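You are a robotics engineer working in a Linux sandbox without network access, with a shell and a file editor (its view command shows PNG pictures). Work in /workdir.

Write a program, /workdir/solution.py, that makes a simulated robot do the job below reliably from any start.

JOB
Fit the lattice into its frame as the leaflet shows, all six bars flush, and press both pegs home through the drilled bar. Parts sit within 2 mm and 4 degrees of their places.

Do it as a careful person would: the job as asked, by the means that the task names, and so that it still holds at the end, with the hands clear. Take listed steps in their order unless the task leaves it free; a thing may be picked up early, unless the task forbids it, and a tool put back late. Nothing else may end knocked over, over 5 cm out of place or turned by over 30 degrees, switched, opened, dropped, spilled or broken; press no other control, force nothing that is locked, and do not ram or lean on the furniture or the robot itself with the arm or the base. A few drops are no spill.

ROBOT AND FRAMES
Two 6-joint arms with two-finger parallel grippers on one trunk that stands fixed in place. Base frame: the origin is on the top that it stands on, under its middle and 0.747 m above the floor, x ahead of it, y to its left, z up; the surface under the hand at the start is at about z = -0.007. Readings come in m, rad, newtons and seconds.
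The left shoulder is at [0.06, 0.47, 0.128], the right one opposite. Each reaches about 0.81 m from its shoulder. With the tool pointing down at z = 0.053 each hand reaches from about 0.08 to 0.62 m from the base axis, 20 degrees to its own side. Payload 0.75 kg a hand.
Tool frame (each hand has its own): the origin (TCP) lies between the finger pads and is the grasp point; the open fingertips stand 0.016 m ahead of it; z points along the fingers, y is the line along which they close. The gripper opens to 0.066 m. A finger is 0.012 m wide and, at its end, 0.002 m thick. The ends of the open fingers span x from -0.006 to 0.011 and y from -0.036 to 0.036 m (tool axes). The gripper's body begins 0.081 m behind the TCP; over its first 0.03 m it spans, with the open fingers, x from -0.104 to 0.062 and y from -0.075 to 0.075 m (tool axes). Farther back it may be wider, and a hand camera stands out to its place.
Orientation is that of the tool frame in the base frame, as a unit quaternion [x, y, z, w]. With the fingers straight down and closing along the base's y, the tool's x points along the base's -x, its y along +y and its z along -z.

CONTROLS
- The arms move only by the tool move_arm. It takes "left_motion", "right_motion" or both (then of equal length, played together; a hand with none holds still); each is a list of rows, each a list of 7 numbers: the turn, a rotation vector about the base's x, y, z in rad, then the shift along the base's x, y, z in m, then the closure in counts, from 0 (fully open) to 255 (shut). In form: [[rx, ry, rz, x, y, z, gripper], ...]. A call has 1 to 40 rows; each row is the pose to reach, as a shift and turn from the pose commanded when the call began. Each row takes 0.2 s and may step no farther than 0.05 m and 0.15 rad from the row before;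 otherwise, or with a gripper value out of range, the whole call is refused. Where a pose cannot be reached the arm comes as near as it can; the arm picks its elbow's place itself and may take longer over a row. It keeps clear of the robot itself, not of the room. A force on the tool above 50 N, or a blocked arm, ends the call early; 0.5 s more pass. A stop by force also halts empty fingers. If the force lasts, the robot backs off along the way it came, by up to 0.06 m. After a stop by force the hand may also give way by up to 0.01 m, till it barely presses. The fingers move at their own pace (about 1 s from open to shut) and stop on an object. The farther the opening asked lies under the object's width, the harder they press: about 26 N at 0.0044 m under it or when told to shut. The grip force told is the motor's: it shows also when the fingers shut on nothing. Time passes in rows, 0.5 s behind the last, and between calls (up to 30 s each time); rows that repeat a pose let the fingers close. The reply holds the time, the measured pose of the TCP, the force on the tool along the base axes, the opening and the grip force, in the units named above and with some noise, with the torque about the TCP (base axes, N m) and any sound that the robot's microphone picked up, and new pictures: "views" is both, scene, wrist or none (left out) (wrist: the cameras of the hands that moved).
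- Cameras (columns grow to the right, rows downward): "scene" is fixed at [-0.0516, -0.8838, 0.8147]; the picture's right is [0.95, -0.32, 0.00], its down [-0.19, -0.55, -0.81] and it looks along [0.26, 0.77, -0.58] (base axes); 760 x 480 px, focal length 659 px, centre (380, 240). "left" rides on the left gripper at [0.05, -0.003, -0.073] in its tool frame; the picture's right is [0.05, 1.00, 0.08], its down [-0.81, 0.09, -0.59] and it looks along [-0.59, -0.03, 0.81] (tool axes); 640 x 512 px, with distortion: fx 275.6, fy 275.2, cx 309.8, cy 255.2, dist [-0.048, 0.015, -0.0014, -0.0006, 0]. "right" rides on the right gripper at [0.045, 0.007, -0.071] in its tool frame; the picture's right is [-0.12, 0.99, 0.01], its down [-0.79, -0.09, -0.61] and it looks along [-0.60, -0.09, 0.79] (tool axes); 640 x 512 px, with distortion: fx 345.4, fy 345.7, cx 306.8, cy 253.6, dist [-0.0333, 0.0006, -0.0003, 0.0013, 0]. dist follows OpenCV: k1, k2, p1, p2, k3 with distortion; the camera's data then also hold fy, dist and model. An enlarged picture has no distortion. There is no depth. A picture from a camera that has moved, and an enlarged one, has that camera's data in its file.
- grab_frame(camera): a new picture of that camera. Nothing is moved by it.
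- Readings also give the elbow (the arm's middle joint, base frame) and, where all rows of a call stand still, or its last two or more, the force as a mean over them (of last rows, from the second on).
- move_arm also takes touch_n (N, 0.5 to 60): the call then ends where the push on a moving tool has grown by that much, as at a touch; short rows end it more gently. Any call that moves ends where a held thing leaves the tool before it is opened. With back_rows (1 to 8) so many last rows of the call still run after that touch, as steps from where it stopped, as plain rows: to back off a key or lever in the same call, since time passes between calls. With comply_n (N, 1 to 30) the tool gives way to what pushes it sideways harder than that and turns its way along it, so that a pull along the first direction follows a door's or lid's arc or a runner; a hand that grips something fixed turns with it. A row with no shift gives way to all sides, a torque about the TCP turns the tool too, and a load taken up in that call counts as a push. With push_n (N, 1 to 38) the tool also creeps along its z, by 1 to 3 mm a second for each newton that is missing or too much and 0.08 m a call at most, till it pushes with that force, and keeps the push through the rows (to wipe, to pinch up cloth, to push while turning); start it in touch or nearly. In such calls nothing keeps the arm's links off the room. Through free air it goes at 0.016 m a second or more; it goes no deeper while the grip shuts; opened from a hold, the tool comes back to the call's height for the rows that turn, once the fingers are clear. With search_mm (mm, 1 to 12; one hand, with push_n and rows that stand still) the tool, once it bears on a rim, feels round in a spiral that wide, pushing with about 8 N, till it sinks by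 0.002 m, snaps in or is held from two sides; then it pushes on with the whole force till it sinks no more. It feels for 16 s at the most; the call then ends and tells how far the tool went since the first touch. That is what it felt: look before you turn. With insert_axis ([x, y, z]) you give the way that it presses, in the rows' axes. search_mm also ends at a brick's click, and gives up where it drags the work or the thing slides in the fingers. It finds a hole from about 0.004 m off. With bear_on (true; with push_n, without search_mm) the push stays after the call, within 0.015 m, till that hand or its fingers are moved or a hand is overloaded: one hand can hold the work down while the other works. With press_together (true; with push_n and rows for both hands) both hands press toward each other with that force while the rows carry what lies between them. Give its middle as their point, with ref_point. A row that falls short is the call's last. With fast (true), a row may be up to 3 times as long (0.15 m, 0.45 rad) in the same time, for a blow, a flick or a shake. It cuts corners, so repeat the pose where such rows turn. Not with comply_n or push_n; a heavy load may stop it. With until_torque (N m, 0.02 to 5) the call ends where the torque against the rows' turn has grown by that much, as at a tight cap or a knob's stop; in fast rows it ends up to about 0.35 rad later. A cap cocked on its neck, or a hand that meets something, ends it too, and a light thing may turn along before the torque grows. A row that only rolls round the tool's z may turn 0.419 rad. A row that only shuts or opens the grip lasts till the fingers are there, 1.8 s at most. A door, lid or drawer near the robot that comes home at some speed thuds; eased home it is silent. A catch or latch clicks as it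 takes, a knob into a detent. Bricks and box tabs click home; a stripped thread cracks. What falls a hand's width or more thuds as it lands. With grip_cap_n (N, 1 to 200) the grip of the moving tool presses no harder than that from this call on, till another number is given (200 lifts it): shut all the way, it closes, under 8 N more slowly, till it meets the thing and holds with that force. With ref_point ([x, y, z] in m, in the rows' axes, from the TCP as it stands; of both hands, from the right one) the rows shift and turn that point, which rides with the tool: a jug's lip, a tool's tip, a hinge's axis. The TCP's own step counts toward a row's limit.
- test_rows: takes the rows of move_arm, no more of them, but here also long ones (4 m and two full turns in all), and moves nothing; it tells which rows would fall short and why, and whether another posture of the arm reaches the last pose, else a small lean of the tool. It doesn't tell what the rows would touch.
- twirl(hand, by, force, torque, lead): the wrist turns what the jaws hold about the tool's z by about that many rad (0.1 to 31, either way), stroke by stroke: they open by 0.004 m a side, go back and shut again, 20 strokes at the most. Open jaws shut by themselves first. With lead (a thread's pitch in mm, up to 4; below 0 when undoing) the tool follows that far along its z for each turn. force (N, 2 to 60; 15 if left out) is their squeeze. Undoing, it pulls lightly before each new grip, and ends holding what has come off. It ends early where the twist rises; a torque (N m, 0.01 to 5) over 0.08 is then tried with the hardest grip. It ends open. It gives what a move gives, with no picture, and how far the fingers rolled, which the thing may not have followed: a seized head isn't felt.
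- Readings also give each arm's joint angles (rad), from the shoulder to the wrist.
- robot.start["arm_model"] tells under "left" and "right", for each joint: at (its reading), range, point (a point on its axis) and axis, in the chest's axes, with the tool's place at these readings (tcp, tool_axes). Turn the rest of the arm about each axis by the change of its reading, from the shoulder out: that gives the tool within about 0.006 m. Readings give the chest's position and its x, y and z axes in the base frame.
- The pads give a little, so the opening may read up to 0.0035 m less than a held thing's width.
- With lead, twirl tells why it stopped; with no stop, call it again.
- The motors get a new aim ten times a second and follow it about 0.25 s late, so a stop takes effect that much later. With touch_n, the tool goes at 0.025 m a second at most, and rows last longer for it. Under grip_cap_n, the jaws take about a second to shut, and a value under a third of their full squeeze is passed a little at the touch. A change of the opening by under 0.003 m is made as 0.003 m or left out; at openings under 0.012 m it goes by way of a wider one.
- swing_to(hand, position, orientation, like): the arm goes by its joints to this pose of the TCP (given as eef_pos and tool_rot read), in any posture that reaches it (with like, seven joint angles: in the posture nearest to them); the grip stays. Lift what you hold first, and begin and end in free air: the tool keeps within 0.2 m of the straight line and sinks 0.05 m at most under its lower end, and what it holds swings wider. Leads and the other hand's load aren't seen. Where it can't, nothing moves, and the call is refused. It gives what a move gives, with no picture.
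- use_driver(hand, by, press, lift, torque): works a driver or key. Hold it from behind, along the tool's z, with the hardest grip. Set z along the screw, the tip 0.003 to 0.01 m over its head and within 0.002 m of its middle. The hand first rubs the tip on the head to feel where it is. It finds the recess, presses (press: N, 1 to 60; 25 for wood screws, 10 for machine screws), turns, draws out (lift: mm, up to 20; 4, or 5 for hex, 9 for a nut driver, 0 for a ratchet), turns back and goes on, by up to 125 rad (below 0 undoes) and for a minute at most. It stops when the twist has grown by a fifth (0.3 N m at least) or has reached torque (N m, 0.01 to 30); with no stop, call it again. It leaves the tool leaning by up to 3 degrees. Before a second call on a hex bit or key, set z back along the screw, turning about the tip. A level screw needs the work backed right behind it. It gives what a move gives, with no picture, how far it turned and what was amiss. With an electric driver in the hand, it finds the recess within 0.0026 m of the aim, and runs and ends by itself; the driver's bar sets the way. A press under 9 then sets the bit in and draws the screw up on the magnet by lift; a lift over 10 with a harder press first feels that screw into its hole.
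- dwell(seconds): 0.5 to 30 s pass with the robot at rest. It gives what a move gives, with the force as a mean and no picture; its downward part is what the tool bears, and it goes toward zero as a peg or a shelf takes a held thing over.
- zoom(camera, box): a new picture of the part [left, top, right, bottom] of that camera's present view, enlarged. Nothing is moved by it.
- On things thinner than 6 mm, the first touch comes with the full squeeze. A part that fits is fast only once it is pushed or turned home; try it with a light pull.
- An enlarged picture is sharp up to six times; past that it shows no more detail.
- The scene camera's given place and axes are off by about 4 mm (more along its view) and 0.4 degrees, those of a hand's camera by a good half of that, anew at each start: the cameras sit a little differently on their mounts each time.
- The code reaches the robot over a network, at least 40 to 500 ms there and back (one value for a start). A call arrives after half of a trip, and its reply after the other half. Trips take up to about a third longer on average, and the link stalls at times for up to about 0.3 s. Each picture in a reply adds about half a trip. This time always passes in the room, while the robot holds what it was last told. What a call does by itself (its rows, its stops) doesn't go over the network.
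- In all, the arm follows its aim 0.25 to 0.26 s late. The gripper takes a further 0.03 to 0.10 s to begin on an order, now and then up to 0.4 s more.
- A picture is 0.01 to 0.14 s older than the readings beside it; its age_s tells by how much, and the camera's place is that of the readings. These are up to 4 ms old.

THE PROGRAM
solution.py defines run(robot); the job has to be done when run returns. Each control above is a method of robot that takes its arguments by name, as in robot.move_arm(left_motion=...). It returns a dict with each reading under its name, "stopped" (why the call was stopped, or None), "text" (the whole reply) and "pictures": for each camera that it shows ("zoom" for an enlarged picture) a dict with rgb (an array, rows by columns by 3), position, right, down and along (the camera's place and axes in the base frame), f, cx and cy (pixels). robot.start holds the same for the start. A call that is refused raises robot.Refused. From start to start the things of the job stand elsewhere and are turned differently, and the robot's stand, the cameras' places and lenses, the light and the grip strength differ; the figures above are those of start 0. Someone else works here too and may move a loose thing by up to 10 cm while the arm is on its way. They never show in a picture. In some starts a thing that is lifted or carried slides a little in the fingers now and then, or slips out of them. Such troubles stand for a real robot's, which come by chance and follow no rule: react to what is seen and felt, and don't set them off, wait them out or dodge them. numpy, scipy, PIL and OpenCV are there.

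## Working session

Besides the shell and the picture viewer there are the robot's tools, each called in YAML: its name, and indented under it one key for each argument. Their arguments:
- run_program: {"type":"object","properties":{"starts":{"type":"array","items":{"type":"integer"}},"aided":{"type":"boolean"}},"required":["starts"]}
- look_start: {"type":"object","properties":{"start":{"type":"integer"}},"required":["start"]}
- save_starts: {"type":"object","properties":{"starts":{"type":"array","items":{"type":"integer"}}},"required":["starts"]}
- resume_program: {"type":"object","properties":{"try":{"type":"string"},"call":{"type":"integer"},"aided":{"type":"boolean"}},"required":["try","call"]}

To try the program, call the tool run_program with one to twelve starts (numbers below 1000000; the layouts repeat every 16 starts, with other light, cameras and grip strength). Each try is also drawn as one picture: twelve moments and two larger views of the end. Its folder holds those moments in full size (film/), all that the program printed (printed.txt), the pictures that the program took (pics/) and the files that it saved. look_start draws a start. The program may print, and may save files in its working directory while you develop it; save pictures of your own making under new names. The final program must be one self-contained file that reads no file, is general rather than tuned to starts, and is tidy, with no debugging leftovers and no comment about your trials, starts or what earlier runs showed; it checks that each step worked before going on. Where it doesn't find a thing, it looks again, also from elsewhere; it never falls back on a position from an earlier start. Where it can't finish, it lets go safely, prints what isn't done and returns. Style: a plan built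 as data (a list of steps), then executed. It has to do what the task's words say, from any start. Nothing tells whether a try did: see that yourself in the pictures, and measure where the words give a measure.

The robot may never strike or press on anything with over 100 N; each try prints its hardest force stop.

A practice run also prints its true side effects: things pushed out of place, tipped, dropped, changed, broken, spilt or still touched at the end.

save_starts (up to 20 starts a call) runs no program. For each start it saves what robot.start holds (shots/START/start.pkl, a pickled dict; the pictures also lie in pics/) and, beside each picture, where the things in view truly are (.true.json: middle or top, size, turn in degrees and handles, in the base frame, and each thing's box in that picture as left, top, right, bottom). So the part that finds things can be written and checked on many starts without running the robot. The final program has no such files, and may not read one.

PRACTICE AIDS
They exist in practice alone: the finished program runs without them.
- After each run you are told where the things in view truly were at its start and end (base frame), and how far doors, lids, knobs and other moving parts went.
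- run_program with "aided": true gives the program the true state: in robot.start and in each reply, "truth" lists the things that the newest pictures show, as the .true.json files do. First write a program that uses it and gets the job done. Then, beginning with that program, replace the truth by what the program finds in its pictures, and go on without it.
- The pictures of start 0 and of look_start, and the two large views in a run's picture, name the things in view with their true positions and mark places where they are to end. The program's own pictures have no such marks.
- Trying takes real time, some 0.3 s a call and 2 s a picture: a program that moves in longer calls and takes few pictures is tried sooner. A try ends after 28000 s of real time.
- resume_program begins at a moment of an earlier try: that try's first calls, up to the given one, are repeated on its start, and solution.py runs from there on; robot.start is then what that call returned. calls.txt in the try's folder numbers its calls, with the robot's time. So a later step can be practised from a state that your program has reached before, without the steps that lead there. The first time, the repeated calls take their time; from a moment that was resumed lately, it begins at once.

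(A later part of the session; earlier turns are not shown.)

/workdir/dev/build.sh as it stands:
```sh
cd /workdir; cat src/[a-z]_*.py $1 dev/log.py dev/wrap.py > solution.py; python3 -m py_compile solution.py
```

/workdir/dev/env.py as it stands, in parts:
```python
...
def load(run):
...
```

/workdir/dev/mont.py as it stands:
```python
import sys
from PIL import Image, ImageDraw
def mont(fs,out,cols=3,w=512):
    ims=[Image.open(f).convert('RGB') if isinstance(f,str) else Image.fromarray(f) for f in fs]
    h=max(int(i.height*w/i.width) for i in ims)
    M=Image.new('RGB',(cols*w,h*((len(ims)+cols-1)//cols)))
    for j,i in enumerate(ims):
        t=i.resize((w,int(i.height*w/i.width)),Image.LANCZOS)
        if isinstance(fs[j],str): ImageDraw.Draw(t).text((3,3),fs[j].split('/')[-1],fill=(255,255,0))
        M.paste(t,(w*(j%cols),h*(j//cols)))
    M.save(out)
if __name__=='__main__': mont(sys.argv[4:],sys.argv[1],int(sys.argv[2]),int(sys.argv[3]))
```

run_program:
  starts: [100,101,102,103,104,105,106,107,108,109,110,111]

```text
start 100: the program ran to its end; ended at 650 s after 231 calls; force stops 0; side effects: none; picture: runs/037_start100/film.png
truly, at the start (base frame, m): lattice frame middle [0.21, 0.007, 0.003], turned 98.0 degrees; pale lattice bar middle [0.281, -0.143, 0.003], turned -172.0 degrees; pale lattice bar middle [0.339, -0.278, 0.003], turned -155.0 degrees; pale lattice bar middle [0.195, 0.191, 0.003], turned 7.0 degrees; brown lattice bar middle [0.342, 0.328, 0.003], turned -170.0 degrees; drilled lattice bar middle [0.234, 0.231, 0.003], turned -170.0 degrees; brown lattice bar middle [0.311, -0.204, 0.003], turned 16.0 degrees; dark peg middle [0.1, 0.305, 0.018], turned -60.0 degrees; dark peg middle [0.139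, 0.307, 0.018], turned -72.0 degrees; lattice leaflet middle [0.495, 0.089, 0.122], turned -80.0 degrees; brass spacer middle [0.373, -0.333, 0.003], turned -86.0 degrees; peg block middle [0.12, 0.306, 0.002], turned 2.0 degrees; brass spacer middle [0.26, -0.388, 0.003], turned -108.0 degrees
truly, at the end (base frame, m): lattice frame middle [0.214, 0.007, 0.003], turned 97.0 degrees; pale lattice bar middle [0.214, 0.007, 0.003], turned -173.0 degrees; pale lattice bar middle [0.22, -0.045, 0.003], turned 7.0 degrees; pale lattice bar middle [0.208, 0.06, 0.003], turned 7.0 degrees; brown lattice bar middle [0.267, 0.013, 0.003], turned 97.0 degrees; drilled lattice bar middle [0.214, 0.008, 0.003], turned 97.0 degrees; brown lattice bar middle [0.162, 0.001, 0.003], turned 97.0 degrees; dark peg middle [0.201, 0.114, 0.01], turned -52.0 degrees; dark peg middle [0.226, -0.099, 0.01], turned -86.0 degrees; brass spacer middle [0.26, -0.388, 0.003], turned -108.0 degrees; short rail blank middle [0.218, -0.564, 0.004], turned -105.0 degrees; brass spacer middle [0.373, -0.333, 0.003], turned -86.0 degrees; peg block middle [0.12, 0.307, 0.002], turned 3.0 degrees; guide bar middle [0.508, -0.529, 0.0], turned -84.0 degrees; drill jig leaflet middle [0.637, -0.512, 0.122], turned -80.0 degrees; bush block middle [0.394, -0.781, 0.002], turned 10.0 degrees
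Trying to fit the third pale bar: the right arm stopped: stopped in row 6 (right hand): the held thing left the tool; the commanded pose is now the measured one
All steps are done.

start 101: the program ran to its end; ended at 467 s after 174 calls; force stops 0; side effects: none; picture: runs/037_start101/film.png
truly, at the start (base frame, m): lattice frame middle [0.325, -0.03, 0.009], turned -16.0 degrees; pale lattice bar middle [0.319, -0.359, 0.009], turned 177.0 degrees; pale lattice bar middle [0.33, 0.357, 0.009], turned -164.0 degrees; pale lattice bar middle [0.331, 0.179, 0.009], turned -6.0 degrees; brown lattice bar middle [0.338, -0.237, 0.009], turned -13.0 degrees; drilled lattice bar middle [0.273, -0.286, 0.009], turned 1.0 degrees; brown lattice bar middle [0.359, 0.137, 0.009], turned -5.0 degrees; dark peg middle [0.277, 0.271, 0.025], turned 60.0 degrees; dark peg middle [0.316, 0.277, 0.025], turned -94.0 degrees; peg block middle [0.297, 0.274, 0.008], turned 10.0 degrees; lattice leaflet middle [0.607, -0.022, 0.121], turned -97.0 degrees; red wedge middle [0.289, 0.597, 0.027], turned -76.0 degrees
truly, at the end (base frame, m): lattice frame middle [0.329, -0.027, 0.009], turned -15.0 degrees; pale lattice bar middle [0.381, -0.042, 0.009], turned -105.0 degrees; pale lattice bar middle [0.277, -0.013, 0.009], turned 75.0 degrees; pale lattice bar middle [0.329, -0.028, 0.009], turned -105.0 degrees; brown lattice bar middle [0.315, -0.079, 0.009], turned -15.0 degrees; drilled lattice bar middle [0.329, -0.027, 0.009], turned -15.0 degrees; brown lattice bar middle [0.343, 0.024, 0.009], turned -15.0 degrees; dark peg middle [0.224, 0.002, 0.017], turned 33.0 degrees; dark peg middle [0.433, -0.056, 0.017], turned -141.0 degrees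; brass spacer middle [0.194, -0.404, 0.008], turned -113.0 degrees; brass spacer middle [0.36, -0.438, 0.008], turned -51.0 degrees; red wedge middle [0.289, 0.597, 0.027], turned -76.0 degrees; peg block middle [0.296, 0.276, 0.008], turned 12.0 degrees; dowel block middle [0.161, 0.625, 0.008], turned 21.0 degrees; short rail blank middle [0.172, -0.65, 0.009], turned -93.0 degrees; guide bar middle [0.376, -0.667, 0.006], turned -96.0 degrees
All steps are done.

start 102: the program ran to its end; ended at 593 s after 211 calls; force stops 0; side effects: none; picture: runs/037_start102/film.png
truly, at the start (base frame, m): lattice frame middle [0.234, 0.168, 0.003], turned -176.0 degrees; pale lattice bar middle [0.319, 0.313, 0.003], turned 4.0 degrees; pale lattice bar middle [0.257, 0.59, 0.003], turned 20.0 degrees; pale lattice bar middle [0.277, -0.05, 0.003], turned 176.0 degrees; brown lattice bar middle [0.321, -0.124, 0.003], turned 8.0 degrees; drilled lattice bar middle [0.287, -0.183, 0.003], turned -180.0 degrees; brown lattice bar middle [0.349, 0.379, 0.003], turned 4.0 degrees; dark peg middle [0.298, 0.467, 0.018], turned 22.0 degrees; dark peg middle [0.335, 0.47, 0.018], turned 69.0 degrees; guide bar middle [0.48, -0.445, 0.001], turned -88.0 degrees; bush block middle [0.408, -0.663, 0.003], turned 7.0 degrees; peg block middle [0.317, 0.469, 0.002], turned 4.0 degrees; brass spacer middle [0.345, -0.267, 0.004], turned -131.0 degrees; drill jig leaflet middle [0.659, -0.402, 0.128], turned -82.0 degrees; brass spacer middle [0.41, -0.245, 0.004], turned -46.0 degrees; lattice leaflet middle [0.568, 0.132, 0.128], turned -85.0 degrees
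truly, at the end (base frame, m): lattice frame middle [0.236, 0.167, 0.003], turned -177.0 degrees; pale lattice bar middle [0.236, 0.166, 0.003], turned -87.0 degrees; pale lattice bar middle [0.287, 0.169, 0.003], turned -87.0 degrees; pale lattice bar middle [0.186, 0.164, 0.003], turned 93.0 degrees; brown lattice bar middle [0.239, 0.116, 0.003], turned 3.0 degrees; drilled lattice bar middle [0.236, 0.167, 0.003], turned -177.0 degrees; brown lattice bar middle [0.234, 0.217, 0.003], turned 3.0 degrees; dark peg middle [0.135, 0.162, 0.01], turned 9.0 degrees; short rail blank middle [0.264, -0.393, 0.003], turned -90.0 degrees; peg block middle [0.315, 0.468, 0.002], turned 4.0 degrees; brass spacer middle [0.345, -0.267, 0.004], turned -131.0 degrees; guide bar middle [0.48, -0.445, 0.001], turned -88.0 degrees; brass spacer middle [0.41, -0.245, 0.004], turned -46.0 degrees; bush block middle [0.408, -0.663, 0.003], turned 7.0 degrees; red wedge middle [0.18, 0.744, 0.018], turned -75.0 degrees; drill jig leaflet middle [0.659, -0.402, 0.128], turned -82.0 degrees
Trying to fit the drilled bar: the drilled bar is not where it was
All steps are done.

start 103: the program ran to its end; ended at 636 s after 221 calls; force stops 0; side effects: none; picture: runs/037_start103/film.png
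truly, at the start (base frame, m): lattice frame middle [0.317, 0.042, 0.007], turned -82.0 degrees; pale lattice bar middle [0.356, 0.414, 0.007], turned 22.0 degrees; pale lattice bar middle [0.301, 0.257, 0.007], turned 6.0 degrees; pale lattice bar middle [0.295, -0.219, 0.007], turned -176.0 degrees; brown lattice bar middle [0.32, -0.118, 0.007], turned 5.0 degrees; drilled lattice bar middle [0.346, -0.176, 0.007], turned -3.0 degrees; brown lattice bar middle [0.297, 0.219, 0.007], turned -177.0 degrees; dark peg middle [0.145, 0.344, 0.024], turned -48.0 degrees; dark peg middle [0.187, 0.341, 0.024], turned 171.0 degrees; guide bar middle [0.507, -0.47, 0.003], turned -86.0 degrees; brass spacer middle [0.285, -0.376, 0.006], turned -67.0 degrees; brass spacer middle [0.375, -0.306, 0.006], turned -113.0 degrees; short rail blank middle [0.262, -0.575, 0.006], turned -51.0 degrees; drill jig leaflet middle [0.668, -0.511, 0.132], turned -83.0 degrees; peg block middle [0.166, 0.343, 0.006], turned -4.0 degrees; bush block middle [0.412, -0.768, 0.005], turned 7.0 degrees
truly, at the end (base frame, m): lattice frame middle [0.318, 0.034, 0.007], turned -81.0 degrees; pale lattice bar middle [0.327, -0.022, 0.007], turned -171.0 degrees; pale lattice bar middle [0.31, 0.09, 0.007], turned 9.0 degrees; pale lattice bar middle [0.319, 0.034, 0.007], turned -171.0 degrees; brown lattice bar middle [0.262, 0.025, 0.007], turned 99.0 degrees; drilled lattice bar middle [0.318, 0.034, 0.007], turned 99.0 degrees; brown lattice bar middle [0.375, 0.043, 0.007], turned 99.0 degrees; dark peg middle [0.3, 0.147, 0.015], turned -42.0 degrees; dark peg middle [0.336, -0.08, 0.015], turned 158.0 degrees; brass spacer middle [0.285, -0.376, 0.006], turned -67.0 degrees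; short rail blank middle [0.262, -0.575, 0.006], turned -51.0 degrees; peg block middle [0.165, 0.343, 0.006], turned -4.0 degrees; brass spacer middle [0.375, -0.306, 0.006], turned -113.0 degrees; guide bar middle [0.507, -0.47, 0.003], turned -86.0 degrees; bush block middle [0.412, -0.768, 0.005], turned 7.0 degrees; drill jig leaflet middle [0.668, -0.511, 0.132], turned -83.0 degrees
Trying to fit the first pale bar: the left arm stopped: stopped in row 5 (left hand): the held thing left the tool; the commanded pose is now the measured one
All steps are done.

start 104: the program ran to its end; ended at 507 s after 191 calls; force stops 0; side effects: none; picture: runs/037_start104/film.png
truly, at the start (base frame, m): lattice frame middle [0.299, -0.107, 0.009], turned -107.0 degrees; pale lattice bar middle [0.331, 0.063, 0.009], turned -3.0 degrees; pale lattice bar middle [0.255, 0.251, 0.009], turned 149.0 degrees; pale lattice bar middle [0.354, -0.444, 0.009], turned 163.0 degrees; brown lattice bar middle [0.302, -0.303, 0.009], turned 167.0 degrees; drilled lattice bar middle [0.407, 0.112, 0.009], turned 175.0 degrees; brown lattice bar middle [0.249, -0.333, 0.009], turned -9.0 degrees; dark peg middle [0.454, 0.227, 0.025], turned 89.0 degrees; dark peg middle [0.494, 0.219, 0.025], turned 176.0 degrees; peg block middle [0.474, 0.223, 0.008], turned -12.0 degrees; lattice leaflet middle [0.584, -0.208, 0.128], turned -97.0 degrees; brass spacer middle [0.224, -0.5, 0.009], turned -84.0 degrees; brass spacer middle [0.277, -0.512, 0.009], turned -142.0 degrees
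truly, at the end (base frame, m): lattice frame middle [0.295, -0.098, 0.009], turned -107.0 degrees; pale lattice bar middle [0.296, -0.098, 0.009], turned -17.0 degrees; pale lattice bar middle [0.311, -0.045, 0.009], turned 163.0 degrees; pale lattice bar middle [0.28, -0.151, 0.009], turned 163.0 degrees; brown lattice bar middle [0.243, -0.082, 0.009], turned -107.0 degrees; drilled lattice bar middle [0.295, -0.098, 0.009], turned 73.0 degrees; brown lattice bar middle [0.348, -0.114, 0.009], turned 73.0 degrees; dark peg middle [0.327, 0.009, 0.017], turned 103.0 degrees; dark peg middle [0.263, -0.205, 0.017], turned 90.0 degrees; brass spacer middle [0.277, -0.512, 0.009], turned -142.0 degrees; brass spacer middle [0.224, -0.5, 0.009], turned -84.0 degrees; short rail blank middle [0.155, -0.643, 0.009], turned -108.0 degrees; guide bar middle [0.365, -0.724, 0.006], turned -89.0 degrees; peg block middle [0.474, 0.224, 0.008], turned -12.0 degrees; drill jig leaflet middle [0.519, -0.733, 0.128], turned -98.0 degrees; lattice leaflet middle [0.584, -0.208, 0.128], turned -97.0 degrees
All steps are done.

start 105: the program ran to its end; ended at 603 s after 199 calls; force stops 0; side effects: none; picture: runs/037_start105/film.png
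truly, at the start (base frame, m): lattice frame middle [0.301, 0.058, 0.005], turned -76.0 degrees; pale lattice bar middle [0.281, 0.204, 0.005], turned 10.0 degrees; pale lattice bar middle [0.372, -0.266, 0.005], turned -166.0 degrees; pale lattice bar middle [0.246, 0.307, 0.005], turned 7.0 degrees; brown lattice bar middle [0.257, -0.132, 0.005], turned 22.0 degrees; drilled lattice bar middle [0.325, 0.27, 0.005], turned -163.0 degrees; brown lattice bar middle [0.319, -0.189, 0.005], turned -162.0 degrees; dark peg middle [0.336, 0.433, 0.02], turned 35.0 degrees; dark peg middle [0.371, 0.45, 0.02], turned 148.0 degrees; lattice leaflet middle [0.554, 0.067, 0.124], turned -74.0 degrees; brass spacer middle [0.434, -0.349, 0.005], turned -39.0 degrees; brass spacer middle [0.3, -0.386, 0.005], turned -48.0 degrees; peg block middle [0.353, 0.442, 0.003], turned 26.0 degrees; short rail blank middle [0.29, -0.546, 0.005], turned -73.0 degrees
truly, at the end (base frame, m): lattice frame middle [0.298, 0.062, 0.005], turned -77.0 degrees; pale lattice bar middle [0.298, 0.062, 0.005], turned 13.0 degrees; pale lattice bar middle [0.31, 0.011, 0.005], turned -167.0 degrees; pale lattice bar middle [0.286, 0.113, 0.005], turned 13.0 degrees; brown lattice bar middle [0.349, 0.074, 0.005], turned 103.0 degrees; drilled lattice bar middle [0.298, 0.062, 0.005], turned 103.0 degrees; brown lattice bar middle [0.247, 0.05, 0.005], turned -77.0 degrees; dark peg middle [0.322, -0.042, 0.012], turned -20.0 degrees; dark peg middle [0.274, 0.166, 0.012], turned 171.0 degrees; brass spacer middle [0.3, -0.386, 0.005], turned -48.0 degrees; peg block middle [0.352, 0.441, 0.003], turned 26.0 degrees; short rail blank middle [0.29, -0.546, 0.005], turned -73.0 degrees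; brass spacer middle [0.434, -0.349, 0.005], turned -39.0 degrees; guide bar middle [0.532, -0.495, 0.001], turned -89.0 degrees; bush block middle [0.468, -0.75, 0.004], turned 12.0 degrees
Trying to fit the first brown bar: the brown bar is not where it was
All steps are done.

start 106: the program ran to its end; ended at 558 s after 207 calls; force stops 0; side effects: none; picture: runs/037_start106/film.png
truly, at the start (base frame, m): lattice frame middle [0.318, -0.022, 0.007], turned -82.0 degrees; pale lattice bar middle [0.372, 0.428, 0.007], turned 171.0 degrees; pale lattice bar middle [0.36, 0.265, 0.007], turned -170.0 degrees; pale lattice bar middle [0.321, -0.312, 0.007], turned -178.0 degrees; brown lattice bar middle [0.372, 0.197, 0.007], turned 28.0 degrees; drilled lattice bar middle [0.385, -0.202, 0.007], turned 171.0 degrees; brown lattice bar middle [0.294, -0.26, 0.007], turned 3.0 degrees; dark peg middle [0.4, 0.327, 0.024], turned 161.0 degrees; dark peg middle [0.443, 0.328, 0.024], turned 141.0 degrees; peg block middle [0.422, 0.327, 0.006], turned 1.0 degrees; lattice leaflet middle [0.616, 0.002, 0.121], turned -87.0 degrees; brass spacer middle [0.372, -0.367, 0.006], turned -94.0 degrees; brass spacer middle [0.437, -0.367, 0.006], turned -76.0 degrees
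truly, at the end (base frame, m): lattice frame middle [0.319, -0.023, 0.007], turned -84.0 degrees; pale lattice bar middle [0.313, 0.035, 0.007], turned -174.0 degrees; pale lattice bar middle [0.319, -0.023, 0.007], turned -174.0 degrees; pale lattice bar middle [0.326, -0.08, 0.007], turned -174.0 degrees; brown lattice bar middle [0.377, -0.016, 0.007], turned 96.0 degrees; drilled lattice bar middle [0.319, -0.023, 0.007], turned -84.0 degrees; brown lattice bar middle [0.262, -0.029, 0.007], turned 96.0 degrees; dark peg middle [0.332, -0.139, 0.015], turned 71.0 degrees; dark peg middle [0.306, 0.094, 0.015], turned 139.0 degrees; short rail blank middle [0.233, -0.561, 0.007], turned -95.0 degrees; brass spacer middle [0.372, -0.367, 0.006], turned -94.0 degrees; red wedge middle [0.232, 0.625, 0.024], turned -140.0 degrees; brass spacer middle [0.437, -0.367, 0.006], turned -76.0 degrees; peg block middle [0.422, 0.326, 0.006], turned 1.0 degrees; dowel block middle [0.116, 0.628, 0.006], turned 13.0 degrees; guide bar middle [0.491, -0.562, 0.003], turned -74.0 degrees
All steps are done.

start 107: the program ran to its end; ended at 495 s after 188 calls; force stops 0; side effects: none; picture: runs/037_start107/film.png
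truly, at the start (base frame, m): lattice frame middle [0.255, 0.029, 0.007], turned -74.0 degrees; pale lattice bar middle [0.26, 0.197, 0.007], turned 13.0 degrees; pale lattice bar middle [0.388, -0.239, 0.007], turned -177.0 degrees; pale lattice bar middle [0.278, -0.211, 0.007], turned -172.0 degrees; brown lattice bar middle [0.205, -0.149, 0.007], turned 12.0 degrees; drilled lattice bar middle [0.194, 0.253, 0.007], turned -169.0 degrees; brown lattice bar middle [0.288, 0.351, 0.007], turned -163.0 degrees; dark peg middle [0.073, 0.309, 0.022], turned 164.0 degrees; dark peg middle [0.113, 0.3, 0.022], turned -143.0 degrees; brass spacer middle [0.403, -0.292, 0.006], turned -114.0 degrees; lattice leaflet middle [0.558, 0.076, 0.135], turned -85.0 degrees; brass spacer middle [0.237, -0.354, 0.006], turned -29.0 degrees; peg block middle [0.093, 0.304, 0.005], turned -13.0 degrees
truly, at the end (base frame, m): lattice frame middle [0.253, 0.025, 0.007], turned -75.0 degrees; pale lattice bar middle [0.239, 0.078, 0.007], turned 15.0 degrees; pale lattice bar middle [0.267, -0.028, 0.007], turned -165.0 degrees; pale lattice bar middle [0.253, 0.025, 0.007], turned -165.0 degrees; brown lattice bar middle [0.2, 0.011, 0.007], turned 105.0 degrees; drilled lattice bar middle [0.253, 0.025, 0.007], turned 105.0 degrees; brown lattice bar middle [0.307, 0.039, 0.007], turned 105.0 degrees; dark peg middle [0.224, 0.133, 0.014], turned -172.0 degrees; dark peg middle [0.281, -0.083, 0.014], turned -139.0 degrees; short rail blank middle [0.25, -0.514, 0.007], turned -67.0 degrees; brass spacer middle [0.237, -0.354, 0.006], turned -29.0 degrees; brass spacer middle [0.403, -0.292, 0.006], turned -114.0 degrees; peg block middle [0.091, 0.305, 0.005], turned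 -13.0 degrees; guide bar middle [0.483, -0.508, 0.003], turned -97.0 degrees; drill jig leaflet middle [0.644, -0.513, 0.135], turned -82.0 degrees; bush block middle [0.396, -0.777, 0.006], turned 8.0 degrees
All steps are done.

start 108: the program ran to its end; ended at 516 s after 193 calls; force stops 0; side effects: none; picture: runs/037_start108/film.png
truly, at the start (base frame, m): lattice frame middle [0.251, 0.0, 0.004], turned 93.0 degrees; pale lattice bar middle [0.507, -0.277, 0.004], turned -164.0 degrees; pale lattice bar middle [0.33, -0.194, 0.004], turned 7.0 degrees; pale lattice bar middle [0.177, 0.267, 0.004], turned 7.0 degrees; brown lattice bar middle [0.278, 0.153, 0.004], turned 178.0 degrees; drilled lattice bar middle [0.261, 0.228, 0.004], turned -164.0 degrees; brown lattice bar middle [0.354, -0.235, 0.004], turned 13.0 degrees; dark peg middle [0.273, 0.341, 0.019], turned 44.0 degrees; peg block middle [0.254, 0.348, 0.002], turned -19.0 degrees; lattice leaflet middle [0.559, 0.053, 0.135], turned -81.0 degrees; brass spacer middle [0.388, -0.416, 0.003], turned -89.0 degrees; brass spacer middle [0.295, -0.45, 0.003], turned -79.0 degrees
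truly, at the end (base frame, m): lattice frame middle [0.25, 0.003, 0.004], turned 93.0 degrees; pale lattice bar middle [0.253, -0.052, 0.004], turned -177.0 degrees; pale lattice bar middle [0.25, 0.003, 0.004], turned 3.0 degrees; pale lattice bar middle [0.247, 0.058, 0.004], turned 3.0 degrees; brown lattice bar middle [0.305, 0.006, 0.004], turned 93.0 degrees; drilled lattice bar middle [0.249, 0.004, 0.004], turned 93.0 degrees; brown lattice bar middle [0.195, 0.0, 0.004], turned 93.0 degrees; dark peg middle [0.255, -0.108, 0.011], turned -175.0 degrees; dark peg middle [0.243, 0.115, 0.011], turned 12.0 degrees; brass spacer middle [0.295, -0.45, 0.003], turned -79.0 degrees; peg block middle [0.252, 0.349, 0.002], turned -19.0 degrees; brass spacer middle [0.388, -0.416, 0.003], turned -89.0 degrees; red wedge middle [0.216, 0.634, 0.021], turned -54.0 degrees; short rail blank middle [0.285, -0.64, 0.004], turned -85.0 degrees; guide bar middle [0.492, -0.572, -0.001], turned -73.0 degrees; dowel block middle [0.031, 0.63, 0.003], turned 12.0 degrees
All steps are done.

start 109: the program ran to its end; ended at 747 s after 179 calls; force stops 0; side effects: none; picture: runs/037_start109/film.png
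truly, at the start (base frame, m): lattice frame middle [0.344, -0.08, 0.003], turned -98.0 degrees; pale lattice bar middle [0.353, 0.131, 0.003], turned 178.0 degrees; pale lattice bar middle [0.378, -0.255, 0.003], turned 178.0 degrees; pale lattice bar middle [0.372, 0.167, 0.003], turned -2.0 degrees; brown lattice bar middle [0.342, 0.079, 0.003], turned -5.0 degrees; drilled lattice bar middle [0.28, -0.391, 0.003], turned 167.0 degrees; brown lattice bar middle [0.227, -0.31, 0.003], turned 3.0 degrees; dark peg middle [0.302, 0.256, 0.018], turned 55.0 degrees; dark peg middle [0.336, 0.233, 0.018], turned 121.0 degrees; peg block middle [0.319, 0.244, 0.001], turned -33.0 degrees; brass spacer middle [0.363, -0.46, 0.002], turned -145.0 degrees; brass spacer middle [0.279, -0.438, 0.002], turned -56.0 degrees; lattice leaflet middle [0.633, -0.138, 0.132], turned -96.0 degrees; guide bar middle [0.38, -0.647, -0.001], turned -102.0 degrees
truly, at the end (base frame, m): lattice frame middle [0.342, -0.08, 0.003], turned -98.0 degrees; pale lattice bar middle [0.35, -0.026, 0.003], turned 172.0 degrees; pale lattice bar middle [0.343, -0.08, 0.003], turned 172.0 degrees; pale lattice bar middle [0.372, 0.167, 0.003], turned -2.0 degrees; brown lattice bar middle [0.342, 0.079, 0.003], turned -5.0 degrees; drilled lattice bar middle [0.28, -0.391, 0.003], turned 167.0 degrees; brown lattice bar middle [0.227, -0.31, 0.003], turned 3.0 degrees; brass spacer middle [0.279, -0.438, 0.002], turned -56.0 degrees; brass spacer middle [0.363, -0.46, 0.002], turned -145.0 degrees; dowel block middle [0.272, 0.569, 0.002], turned -17.0 degrees; red wedge middle [0.399, 0.541, 0.021], turned -47.0 degrees; short rail blank middle [0.154, -0.646, 0.002], turned -91.0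 degrees; guide bar middle [0.38, -0.647, -0.001], turned -102.0 degrees; drill jig leaflet middle [0.568, -0.713, 0.132], turned -96.0 degrees
Trying to fit the first pale bar: that is not a pale bar
Trying to fit the third pale bar: no loose pale bar is seen
Trying to fit the third pale bar: no loose pale bar is seen
Trying to fit the third pale bar: no loose pale bar is seen
Trying to fit the third pale bar: no loose pale bar is seen
Trying to fit the third pale bar: no loose pale bar is seen
Not done: fit the third pale bar; fit the first brown bar; fit the second brown bar; fit the drilled bar; set the first peg; press the first peg home; set the second peg; press the second peg home; check that all bars are flush

start 110: the program ran to its end; ended at 598 s after 231 calls; force stops 0; side effects: none; picture: runs/037_start110/film.png
truly, at the start (base frame, m): lattice frame middle [0.205, 0.001, 0.007], turned 6.0 degrees; pale lattice bar middle [0.309, 0.179, 0.007], turned 1.0 degrees; pale lattice bar middle [0.328, 0.239, 0.007], turned 11.0 degrees; pale lattice bar middle [0.291, -0.293, 0.007], turned -162.0 degrees; brown lattice bar middle [0.282, 0.305, 0.007], turned 12.0 degrees; drilled lattice bar middle [0.341, -0.153, 0.007], turned 7.0 degrees; brown lattice bar middle [0.204, -0.218, 0.007], turned 14.0 degrees; dark peg middle [0.268, 0.381, 0.023], turned 40.0 degrees; dark peg middle [0.31, 0.378, 0.023], turned 102.0 degrees; peg block middle [0.289, 0.38, 0.005], turned -4.0 degrees; lattice leaflet middle [0.588, 0.036, 0.127], turned -85.0 degrees; brass spacer middle [0.274, -0.348, 0.007], turned -93.0 degrees; brass spacer middle [0.336, -0.345, 0.007], turned -74.0 degrees; red wedge middle [0.231, 0.692,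 0.021], turned -110.0 degrees
truly, at the end (base frame, m): lattice frame middle [0.203, 0.001, 0.007], turned 6.0 degrees; pale lattice bar middle [0.203, 0.001, 0.007], turned -84.0 degrees; pale lattice bar middle [0.26, 0.006, 0.007], turned -84.0 degrees; pale lattice bar middle [0.147, -0.005, 0.007], turned -84.0 degrees; brown lattice bar middle [0.198, 0.057, 0.007], turned 6.0 degrees; drilled lattice bar middle [0.203, 0.001, 0.007], turned 6.0 degrees; brown lattice bar middle [0.209, -0.055, 0.007], turned 6.0 degrees; dark peg middle [0.317, 0.012, 0.015], turned 34.0 degrees; dark peg middle [0.089, -0.01, 0.015], turned -27.0 degrees; peg block middle [0.287, 0.381, 0.005], turned -7.0 degrees; brass spacer middle [0.274, -0.348, 0.007], turned -93.0 degrees; brass spacer middle [0.336, -0.345, 0.007], turned -74.0 degrees; short rail blank middle [0.293, -0.586, 0.006], turned -90.0 degrees; guide bar middle [0.489, -0.556, 0.002], turned -95.0 degrees; drill jig leaflet middle [0.648, -0.542, 0.127], turned -85.0 degrees; bush block middle [0.387, -0.793, 0.006], turned 5.0 degrees
Trying to fit the first pale bar: the left arm stopped: stopped in row 1 (left hand): the held thing left the tool; the commanded pose is now the measured one
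Trying to fit the second pale bar: the pale bar is not where it was
All steps are done.

start 111: the program ran to its end; ended at 508 s after 183 calls; force stops 0; side effects: none; picture: runs/037_start111/film.png
truly, at the start (base frame, m): lattice frame middle [0.221, 0.021, 0.003], turned 95.0 degrees; pale lattice bar middle [0.275, 0.185, 0.003], turned 1.0 degrees; pale lattice bar middle [0.229, 0.23, 0.003], turned 11.0 degrees; pale lattice bar middle [0.435, 0.408, 0.003], turned 171.0 degrees; brown lattice bar middle [0.337, -0.298, 0.003], turned -6.0 degrees; drilled lattice bar middle [0.311, -0.151, 0.003], turned 172.0 degrees; brown lattice bar middle [0.303, -0.23, 0.003], turned 9.0 degrees; dark peg middle [0.352, 0.307, 0.02], turned -40.0 degrees; dark peg middle [0.384, 0.334, 0.02], turned 57.0 degrees; peg block middle [0.368, 0.321, 0.002], turned 40.0 degrees; lattice leaflet middle [0.557, 0.042, 0.117], turned -85.0 degrees; brass spacer middle [0.304, -0.373, 0.004], turned -48.0 degrees; brass spacer middle [0.251, -0.39, 0.004], turned -113.0 degrees
truly, at the end (base frame, m): lattice frame middle [0.224, 0.019, 0.003], turned 95.0 degrees; pale lattice bar middle [0.229, -0.037, 0.003], turned 5.0 degrees; pale lattice bar middle [0.224, 0.019, 0.003], turned 4.0 degrees; pale lattice bar middle [0.22, 0.076, 0.003], turned -175.0 degrees; brown lattice bar middle [0.168, 0.015, 0.003], turned 94.0 degrees; drilled lattice bar middle [0.224, 0.02, 0.003], turned -85.0 degrees; brown lattice bar middle [0.281, 0.023, 0.003], turned 95.0 degrees; dark peg middle [0.233, -0.095, 0.011], turned -113.0 degrees; dark peg middle [0.215, 0.134, 0.011], turned 66.0 degrees; brass spacer middle [0.251, -0.39, 0.004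], turned -113.0 degrees; brass spacer middle [0.304, -0.373, 0.004], turned -48.0 degrees; peg block middle [0.367, 0.321, 0.002], turned 40.0 degrees; short rail blank middle [0.208, -0.634, 0.002], turned -57.0 degrees; red wedge middle [0.209, 0.682, 0.021], turned -131.0 degrees; guide bar middle [0.451, -0.574, 0.0], turned -88.0 degrees; drill jig leaflet middle [0.607, -0.546, 0.117], turned -85.0 degrees
All steps are done.
```

```bash
cd /workdir && cp solution.py dev/final_037.py && ls runs/037_start109/pics | head -70 | tr '\n' ' '; echo; grep -n -A22 '^def redness' src/b_vis.py; grep -n -A14 '^def darkness' src/b_vis.py; cat dev/env.py; cat dev/log.py | head -60; cat dev/wrap.py; ls dev
```

```text
000_left.json 000_left.png 000_right.json 000_right.png 000_scene.json 000_scene.png 002_left.json 002_left.png 004_left.json 004_left.png 005_left.json 005_left.png 007_left.json 007_left.png 008_left.json 008_left.png 009_left.json 009_left.png 011_left.json 011_left.png 013_left.json 013_left.png 015_left.json 015_left.png 019_right.json 019_right.png 020_right.json 020_right.png 022_right.json 022_right.png 023_right.json 023_right.png 024_right.json 024_right.png 026_right.json 026_right.png 028_right.json 028_right.png 030_right.json 030_right.png 032_right.json 032_right.png 036_left.json 036_left.png 037_left.json 037_left.png 039_left.json 039_left.png 040_left.json 040_left.png 041_left.json 041_left.png 043_left.json 043_left.png 045_right.json 045_right.png 047_right.json 047_right.png 048_right.json 048_right.png 049_right.json 049_right.png 050_right.json 050_right.png 054_left.json 054_left.png 055_left.json 055_left.png 056_left.json 056_left.png 
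250:def redness(shape, T, views):
251-    """How red the top of a piece of timber is."""
252-    points = shape.tops.mean(1) * [1, 1, 0] + [0, 0, shape.half[2]]
253-    pixels = [(view, view.project(apply(T, points))) for view in views]
254-    colours = np.concatenate([view.sample(uv)[view.shows(uv)] for view, uv in pixels])
255-    return np.median(np.log(colours + 12) @ RED) if len(colours) else 0.0
256-
257-
258-class Chart:
259-    """Pictures laid onto a level plane, as if seen from straight above."""
260-    CELL = 0.002
261-
262-    def __init__(self, views, z, low, high):
263-        self.z, self.low, self.layers = z, low, []
264-        x, y = [np.arange(a, b, self.CELL) for a, b in zip(low, high)]
265-        grid = np.stack(np.broadcast_arrays(x[None], y[:, None], z), -1)
266-        for view in views:
267-            uv = view.project(grid)
268-            shown = cv2.erode(view.shows(uv).astype(np.uint8), np.ones((5, 5)))
269-            weight = shown * unit(view.pose[:3, 3] - grid)[..., 2] ** 8
270-            self.layers.append((cv2.GaussianBlur(np.log(view.sample(uv) + 12), (0, 0), 0.9), weight))
271-
272-    def inflow(self, tint):
237:def darkness(views, point, radius, cover=None):
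238-    """How much darker a spot on a level face is than the wood round it: near 1 for a hole."""
239-    ring = np.array([[np.cos(a), np.sin(a), 0] for a in np.arange(8) * np.pi / 4]) * radius
240-    values = []
241-    for view in views:
242-        uv = view.project(point + np.array([0.4 * ring, 1.6 * ring]))
243-        steep = unit(view.pose[:3, 3] - point)[2] > 0.75
244-        if steep and view.shows(uv[1]).all() and not (cover and cover[0].hides(cover[1], view, point[None])[0]):
245-            inner, outer = np.median(view.sample(uv)[..., 0], axis=1)
246-            values.append(1 - inner / max(inner, outer, 1))
247-    return np.mean(values) if values else 0.0
248-
249-
250-def redness(shape, T, views):
251-    """How red the top of a piece of timber is."""
import sys,time,glob; sys.path.insert(0,'/workdir/dev')
exec(''.join(open(f).read() for f in sorted(glob.glob('/workdir/src/[a-z]_*.py'))+['/workdir/dev/log.py','/workdir/dev/wrap.py']))
from util import *; from mont import mont; from lay import layout
class Fake: pass
def load(run):
    Lg=loadrun(run); r=Fake(); r.start=dict(Lg[0][2]); r.start['pictures']={c:withrgb(p) for c,p in r.start['pictures'].items()}
    job=Job(r); arms=job.arms; V=[]; k=0
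    for n,kw,o in Lg[1:]:
        if n=='note' and kw['tag']=='side':
            for a,(b,m) in zip(arms,kw['args'][1]): a.bias,a.mount=b,m
            job.L,job.FT=kw['args'][0],kw['args'][2]
    for n,kw,o in Lg[1:]:
        k+=n!='note'
        if n=='note' and V: V[-1].notes.append(kw)
        for a in arms:
            if a.name in o.get('pictures',{}):
                o=dict(o,pictures={a.name:withrgb(o['pictures'][a.name])}); a.note(o); V.append(a.view); a.view.call=k; a.view.tool=a.tool; a.view.notes=[]
    job.log=Lg
    return job,V
def loadcal(s,n='009'):
    job,V=load(f'runs/{n}_start{s}'); FT,L,c=pickle.load(open(f'runs/{n}_start{s}/cal.pkl','rb'))
    for a,(b,m) in zip(job.arms,c): a.bias,a.mount=b,m
    for v in V: v.pose=v.arm.camera(v.joints)[0]
    return job,V,FT,L
def overlay(v,items,k=2):
    im=big(v,k)
    for (sh,T),col in zip(items,[(0,255,0),(255,0,255),(0,200,255),(255,255,0)]*5): dots(im,v.project(sh.edges(T,v)[0]).clip(-999,2000),col,k)
    return im
def fakebench(L):
    b=Bench.__new__(Bench); b.side=L; b.height=HEIGHT*L; b.shapes={k:make_shape(k,L) for k in ('frame','pale','brown','drilled','block','peg')}
    b.filled=[Place(k,l) for k in('pale','brown','drilled') for l in LINES[k]]; b.loose,b.block,b.vacated=[],[],[]
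    return b
def crop(v,p,r=40,k=4,pts=(),mask=False):
    c=v.project(p).round().astype(int); rgb=v.rgb.copy()
    if mask: rgb[...,2]+=90*v.robot_mask
    im=cv2.getRectSubPix(rgb.clip(0,255).astype(np.uint8),(2*r+1,2*r+1),(float(c[0]),float(c[1]))); im=cv2.resize(im,None,fx=k,fy=k,interpolation=cv2.INTER_CUBIC)
    for P,col in zip(pts,[(0,255,0),(255,0,255),(0,200,255)]):
        for u in (v.project(P)-c+r+0.5)*k: cv2.circle(im,tuple(int(x) for x in u.clip(-99,9999)),0,col,1)
    return im
def sheet(ims,cols,f='v/m.png'):
    ims=list(ims)+[np.zeros_like(ims[0])]*(-len(ims)%cols)
    Image.fromarray(np.vstack([np.hstack(ims[i:i+cols]) for i in range(0,len(ims),cols)])).save(f)
import pickle, numpy as np
class Logged:
    def __init__(self, robot):
        self._r = robot; self.start = robot.start; self.Refused = robot.Refused
        self.log = [('start', {}, self._strip(robot.start))]
    def _strip(self, r):
        o = {k: v for k, v in r.items() if k != 'pictures'}
        o['pictures'] = {c: {k: v for k, v in p.items() if k != 'rgb'} for c, p in r.get('pictures', {}).items()}
        return o
    def note(self, tag, **kw):
        self.log.append(('note', dict(tag=tag, **kw), {}))
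    def save(self):
        pickle.dump(self.log, open('log.pkl', 'wb'))
    def __getattr__(self, name):
        f = getattr(self._r, name)
        def g(**kw):
            try:
                r = f(**kw)
            except self.Refused as e:
                self.log.append((name, kw, {'refused': str(e)})); raise
            self.log.append((name, kw, self._strip(r)))
            return r
        return g

import traceback
_LOG = None
def say(tag, *a):
    if _LOG is not None:
        _LOG.note(tag, args=[tuple(x) if isinstance(x, tuple) else str(x) if isinstance(x, Exception) else x for x in a])
    f = lambda x: np.array2string(np.asarray(x, float), precision=2 if np.abs(x).max() < 2 else 1, suppress_small=True, max_line_width=200, separator=',').replace(' ', '') if isinstance(x, np.ndarray) and x.size else str(x)
    if a and isinstance(a[0], Fit):
        d = gap(inv(a[1]) @ a[0].pose, np.eye(4)) * 1e3
        s = '%.2f/%d %s' % (a[0].support, a[0].count, f(d.round(1)))
    elif tag == 'side': s = str(a[0])
    else: s = ' '.join(f(x) for x in a)
    line = '%d %s %s' % (sum(n != 'note' for n, _, _ in _LOG.log) - 1 if _LOG else 0, tag, s)
    if _LOG is None: print(line)
    else: open('trace.txt', 'a').write(line + '\n')
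_run = run
def run(robot):
    global _LOG
    _LOG = Logged(robot)
    try:
        _run(_LOG)
    except Exception:
        print(traceback.format_exc()[-300:])
    finally:
        _LOG.save()
an1.py
an10.py
an2.py
an3.py
an4.py
an5.py
an6.py
an7.py
an8.py
an9.py
arm.py
build.sh
cal1.py
cal2.py
cal3.py
cal4.py
calls.py
crops.py
drop.py
drop2.py
drop3.py
ed.py
env.py
exp1.py
exp2.py
exp3.py
exp4.py
exp5.py
exp6.py
exp7.py
expc.py
final.py
final_037.py
find.py
fr.pkl
fr.py
fr2.py
fr3.py
kin.py
lay.py
log.py
mont.py
pegs.py
pegs2.py
pegs3.py
rel.py
seat.py
show.py
src_016
src_018
src_020
src_029
src_031
src_034
src_037
stock.out
stock.py
sum.py
t1.py
t10.py
t11.py
t12.py
t13.py
t14.py
t15.py
t16.py
t17.py
t18.py
t19.py
t2.py
t20.py
t21.py
t22.py
t23.py
t24.py
t25.py
t26.pkl
t26.py
t27.py
t3.py
t4.py
t5.py
t6.py
t7.py
t8.py
t9.py
truth.py
util.py
vis.py
wrap.py
```

```bash
cd /workdir && P=runs/037_start109/pics; python3 dev/mont.py v/m.png 3 520 $P/007_left.png $P/008_left.png $P/011_left.png $P/036_left.png $P/024_right.png $P/023_right.png; cat dev/stock.py; cat dev/util.py; cat dev/lay.py; sh dev/build.sh
```

```text
"""Replays every whole-table look of the given runs and compares the stock with the truth."""
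from env import *
import env
from multiprocessing import Pool
def scans(run):
    job,V=load(run); k=0; marks=[]; known={}; out=[]
    for n,kw,o in job.log[1:]:
        k+=n!='note'
        if n=='note' and kw['tag']=='refound': marks.append((k,kw['args'][1]))
    calls=[o for n,kw,o in job.log if n!='note']
    for k,F in marks:
        W=[v for v in V if v.call<=k]
        W=W[-10:] if len(W)>18 else W[:5]+W[9:14]
        things=[]
        for v in W:
            t=calls[v.call].get('truth') or []; t=t if isinstance(t,list) else t['things']
            for x in t:
                if 'lattice bar' in x['name'] and not any(norm(np.subtract(x['centre'],y['centre']))<0.004 and x['name']==y['name'] for y in things): things.append(x)
        b=Bench.__new__(Bench); L=job.L; b.side=L; b.height=HEIGHT*L; b.shapes={q:make_shape(q,L) for q in NAMES}
        b.filled,b.loose,b.block,b.vacated,b.mistaken=[],[],[],[],[]; b.frame=F; b.kit_ys=[x['centre'][1] for v in V[:18] for x in (lambda t:t if isinstance(t,list) else t['things'])(calls[v.call]['truth']) if 'lattice bar' in x['name']]
        b.frame_redness={a:redness(b.shapes['frame'],job.FT,[v for v in V[2:9]+V[11:18] if v.arm is a]) for a in job.arms}
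        loose=[]
        for x in things:
            kind=x['name'].split()[0]
            p=[p for p in b.open_places(kind) if norm(b.goal(p)[:3,3]-x['centre'])<0.012 and abs(x['centre'][2]-F[2,3])<0.008]
            b.filled+=p; loose+=[] if p else [(kind,x)]
        out.append((k,b,W,loose))
    return out
def one(run):
    lines=[]
    for k,b,W,loose in scans(run):
        notes=[]; env.say=lambda *a:notes.append(a)
        t=time.process_time()
        try: b.take_stock(W)
        except Trouble as e: lines.append(f'{run[5:]} {k} {e}'); continue
        t=time.process_time()-t
        hit=lambda p,kind,x: kind in p.kind and norm(p.pose[:3,3]-x['centre'])<0.015 and (x['tilt']>45)==p.kind.startswith(TOPPLED)
        miss=[(kind,x['centre'],x['tilt'],[(a[1],float(a[2])) for a in notes if a[0]=='candidate' and norm((a[3]-x['centre'])[:2])<0.04][:4]) for kind,x in loose if not any(hit(p,kind,x) for p in b.loose)]
        false=[(p.kind,p.pose[:3,3].round(3).tolist()) for p in b.loose if p.kind!='peg' and not any(hit(p,*l) for l in loose)]
        lines.append(f'{run[5:]} {k} {t:.0f}s '+(f'MISS {miss} FALSE {false}' if miss or false else 'ok'))
    return lines
if __name__=='__main__':
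    R=sum(Pool(2).map(one,sorted(sum([glob.glob('runs/'+a) for a in sys.argv[1:]],[])),1),[])
    print(sum(r.endswith('ok') for r in R),'of',len(R)); print('\n'.join(r for r in R if not r.endswith('ok')))
import glob, json, pickle, os
from PIL import Image
import numpy as np, cv2
np.set_printoptions(precision=2, suppress=True, linewidth=220)
def loadpic(f):
    p = json.load(open(f[:-4] + '.json')); p['rgb'] = np.array(Image.open(f).convert('RGB')); p['file']=f
    return p
def loadrun(run):
    L = pickle.load(open(run + '/log.pkl', 'rb'))
    files = {c: sorted(glob.glob(f'{run}/pics/*_{c}.png'), key=lambda f:int(os.path.basename(f).split('_')[0])) for c in ('left', 'right', 'scene', 'zoom')}
    for n, kw, o in L:
        for c, p in o.get('pictures', {}).items():
            p['file'] = files[c].pop(0) if files[c] else None
    return L
def withrgb(p): return dict(p, rgb=np.array(Image.open(p['file']).convert('RGB')))
def dots(img, uv, col=(0, 255, 0), k=2):
    for u in uv: cv2.circle(img, tuple(int(x) for x in (((u + 0.5) * k - 0.5) * 16).round()), 16, col, -1, cv2.LINE_AA, 4)
    return img
def big(view, k=2): return cv2.resize(view.rgb.clip(0, 255).astype(np.uint8), None, fx=k, fy=k, interpolation=cv2.INTER_CUBIC)
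import json,glob,numpy as np,os
def layout(k):
    out=[]
    for s in range(k,200,16):
        for f in glob.glob(f'/workdir/shots/{s}/pics/*.true.json'):
            for t in json.load(open(f))['things']:
                if not any(o['name']==t['name'] and np.hypot(*np.subtract(o['centre'][:2],t['centre'][:2]))<0.004 for o in out): out.append(t)
    return out
if __name__=='__main__':
    for k in range(16):
        T=layout(k); f=lambda t:'(%.2f %.2f %d)'%(*t['centre'][:2],(t['yaw']+90)%180-90)
        g=lambda n:[t for t in T if n in t['name']]
        print(k,'F',f(g('lattice frame')[0]),g('lattice frame')[0]['size'][0],' '.join(t['name'][0].upper()+f(t) for t in sorted(g('lattice bar'),key=lambda t:-t['centre'][1])),'pegs',f(g('peg block')[0]),'leaf',[f(t) for t in g('leaflet')])
    import collections
    d=collections.defaultdict(list)
    for k in range(16):
        for t in layout(k): d[t['name']].append(t['centre']+t['size'])
    for n,v in d.items(): v=np.array(v); print(n,len(v),v.min(0)[:2],v.max(0)[:2],np.median(v[:,3:],0))
```

View /workdir/v/m.png

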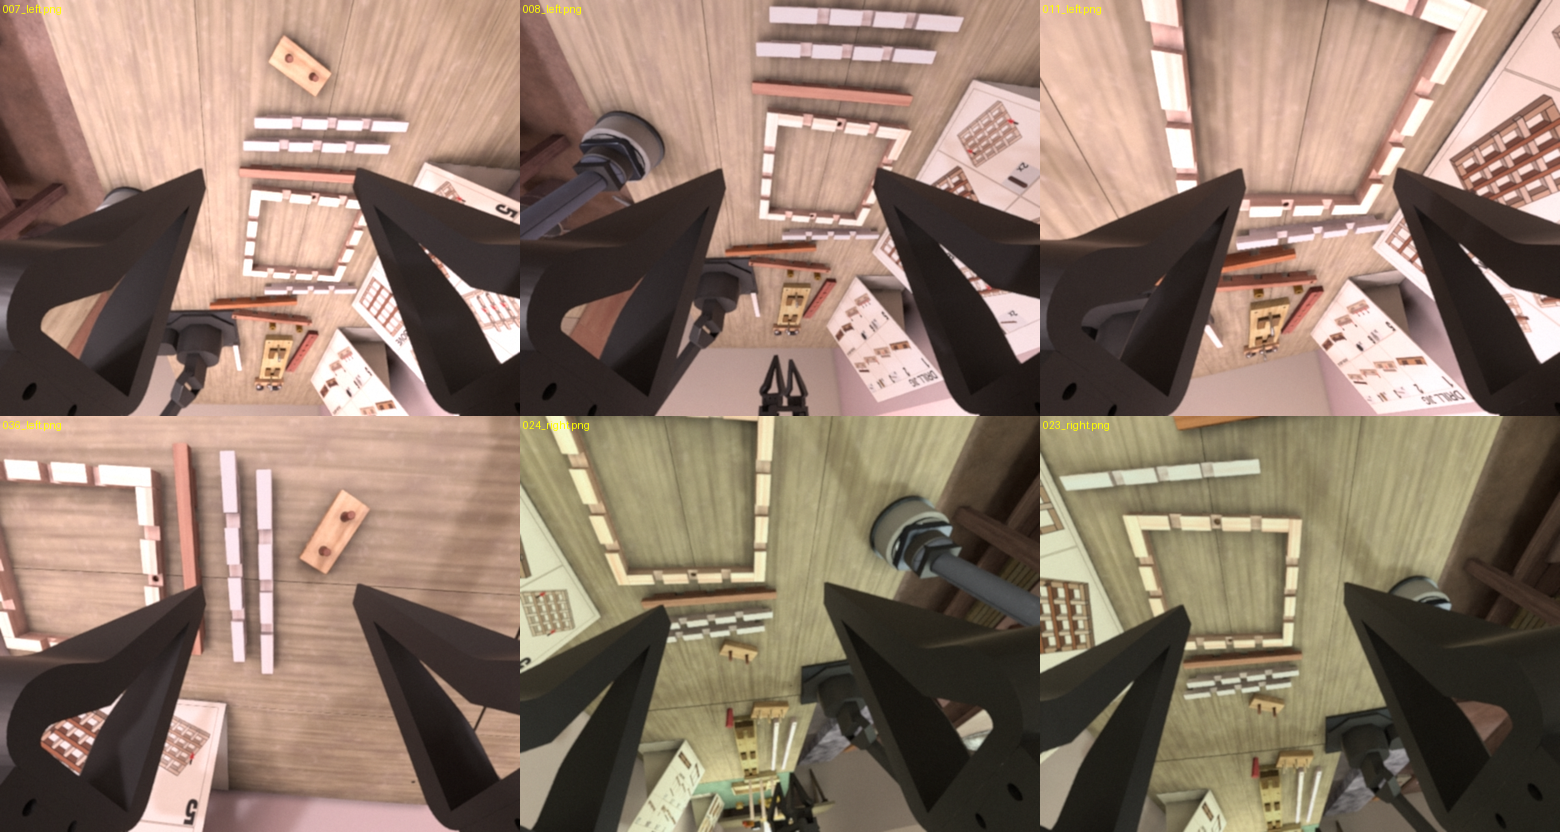

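```bash
cd /workdir && printf '\ndel PLAN[2:]\nATTEMPTS = 1\n' > dev/short.py && sh dev/build.sh dev/short.py; ls -d runs/0[23]* | sed 's/.*start//' | sort -n | uniq | tr '\n' ' '; python3 - <<'EOF'
import pickle
L=pickle.load(open('/workdir/runs/035_start77/log.pkl','rb'))
for n,kw,o in L[1:3]:
    t=o.get('truth'); print(type(t), (t if isinstance(t,list) else t['things'])[:2] if t else None)
EOF
```

```text
0 1 2 3 4 5 6 7 8 9 10 11 12 13 14 15 16 17 18 19 20 21 22 24 25 26 27 28 29 30 31 33 34 35 36 37 40 41 42 43 44 45 46 47 48 49 50 51 52 53 54 55 56 57 58 59 60 61 62 63 64 65 66 67 68 69 70 71 72 73 74 75 76 77 78 79 100 101 102 103 104 105 106 107 108 109 110 111 <class 'list'> [{'name': 'lattice frame', 'centre': [0.344, -0.08, 0.003], 'size': [0.238, 0.238, 0.023], 'yaw': -98.0, 'tilt': 0, 'foot_top_z': [-0.009, 0.014]}, {'name': 'pale lattice bar', 'centre': [0.353, 0.131, 0.003], 'size': [0.238, 0.015, 0.023], 'yaw': 178.0, 'tilt': 0, 'foot_top_z': [-0.009, 0.014]}]
<class 'list'> [{'name': 'lattice frame', 'centre': [0.344, -0.08, 0.003], 'size': [0.238, 0.238, 0.023], 'yaw': -98.0, 'tilt': 0, 'foot_top_z': [-0.009, 0.014]}, {'name': 'pale lattice bar', 'centre': [0.353, 0.131, 0.003], 'size': [0.238, 0.015, 0.023], 'yaw': 178.0, 'tilt': 0, 'foot_top_z': [-0.009, 0.014]}]
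```

run_program:
  starts: [109]
  aided: true

```text
start 109: the program ran to its end; ended at 155 s after 40 calls; force stops 0; side effects: none; picture: runs/038_start109/film.png
truly, at the start (base frame, m): lattice frame middle [0.344, -0.08, 0.003], turned -98.0 degrees; pale lattice bar middle [0.353, 0.131, 0.003], turned 178.0 degrees; pale lattice bar middle [0.378, -0.255, 0.003], turned 178.0 degrees; pale lattice bar middle [0.372, 0.167, 0.003], turned -2.0 degrees; brown lattice bar middle [0.342, 0.079, 0.003], turned -5.0 degrees; drilled lattice bar middle [0.28, -0.391, 0.003], turned 167.0 degrees; brown lattice bar middle [0.227, -0.31, 0.003], turned 3.0 degrees; dark peg middle [0.302, 0.256, 0.018], turned 55.0 degrees; dark peg middle [0.336, 0.233, 0.018], turned 121.0 degrees; peg block middle [0.319, 0.244, 0.001], turned -33.0 degrees; brass spacer middle [0.363, -0.46, 0.002], turned -145.0 degrees; brass spacer middle [0.279, -0.438, 0.002], turned -56.0 degrees; lattice leaflet middle [0.633, -0.138, 0.132], turned -96.0 degrees; guide bar middle [0.38, -0.647, -0.001], turned -102.0 degrees
truly, at the end (base frame, m): lattice frame middle [0.341, -0.08, 0.003], turned -98.0 degrees; pale lattice bar middle [0.353, 0.131, 0.003], turned 178.0 degrees; pale lattice bar middle [0.378, -0.255, 0.003], turned 178.0 degrees; pale lattice bar middle [0.348, -0.025, 0.003], turned -8.0 degrees; brown lattice bar middle [0.342, 0.079, 0.003], turned -5.0 degrees; drilled lattice bar middle [0.28, -0.391, 0.003], turned 167.0 degrees; brown lattice bar middle [0.227, -0.31, 0.003], turned 3.0 degrees; brass spacer middle [0.279, -0.438, 0.002], turned -56.0 degrees; brass spacer middle [0.363, -0.46, 0.002], turned -145.0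 degrees; dowel block middle [0.272, 0.569, 0.002], turned -17.0 degrees; red wedge middle [0.399, 0.541, 0.021], turned -47.0 degrees; peg block middle [0.319, 0.244, 0.001], turned -33.0 degrees; short rail blank middle [0.154, -0.646, 0.002], turned -91.0 degrees; guide bar middle [0.38, -0.647, -0.001], turned -102.0 degrees; drill jig leaflet middle [0.568, -0.713, 0.132], turned -96.0 degrees
All steps are done.
```

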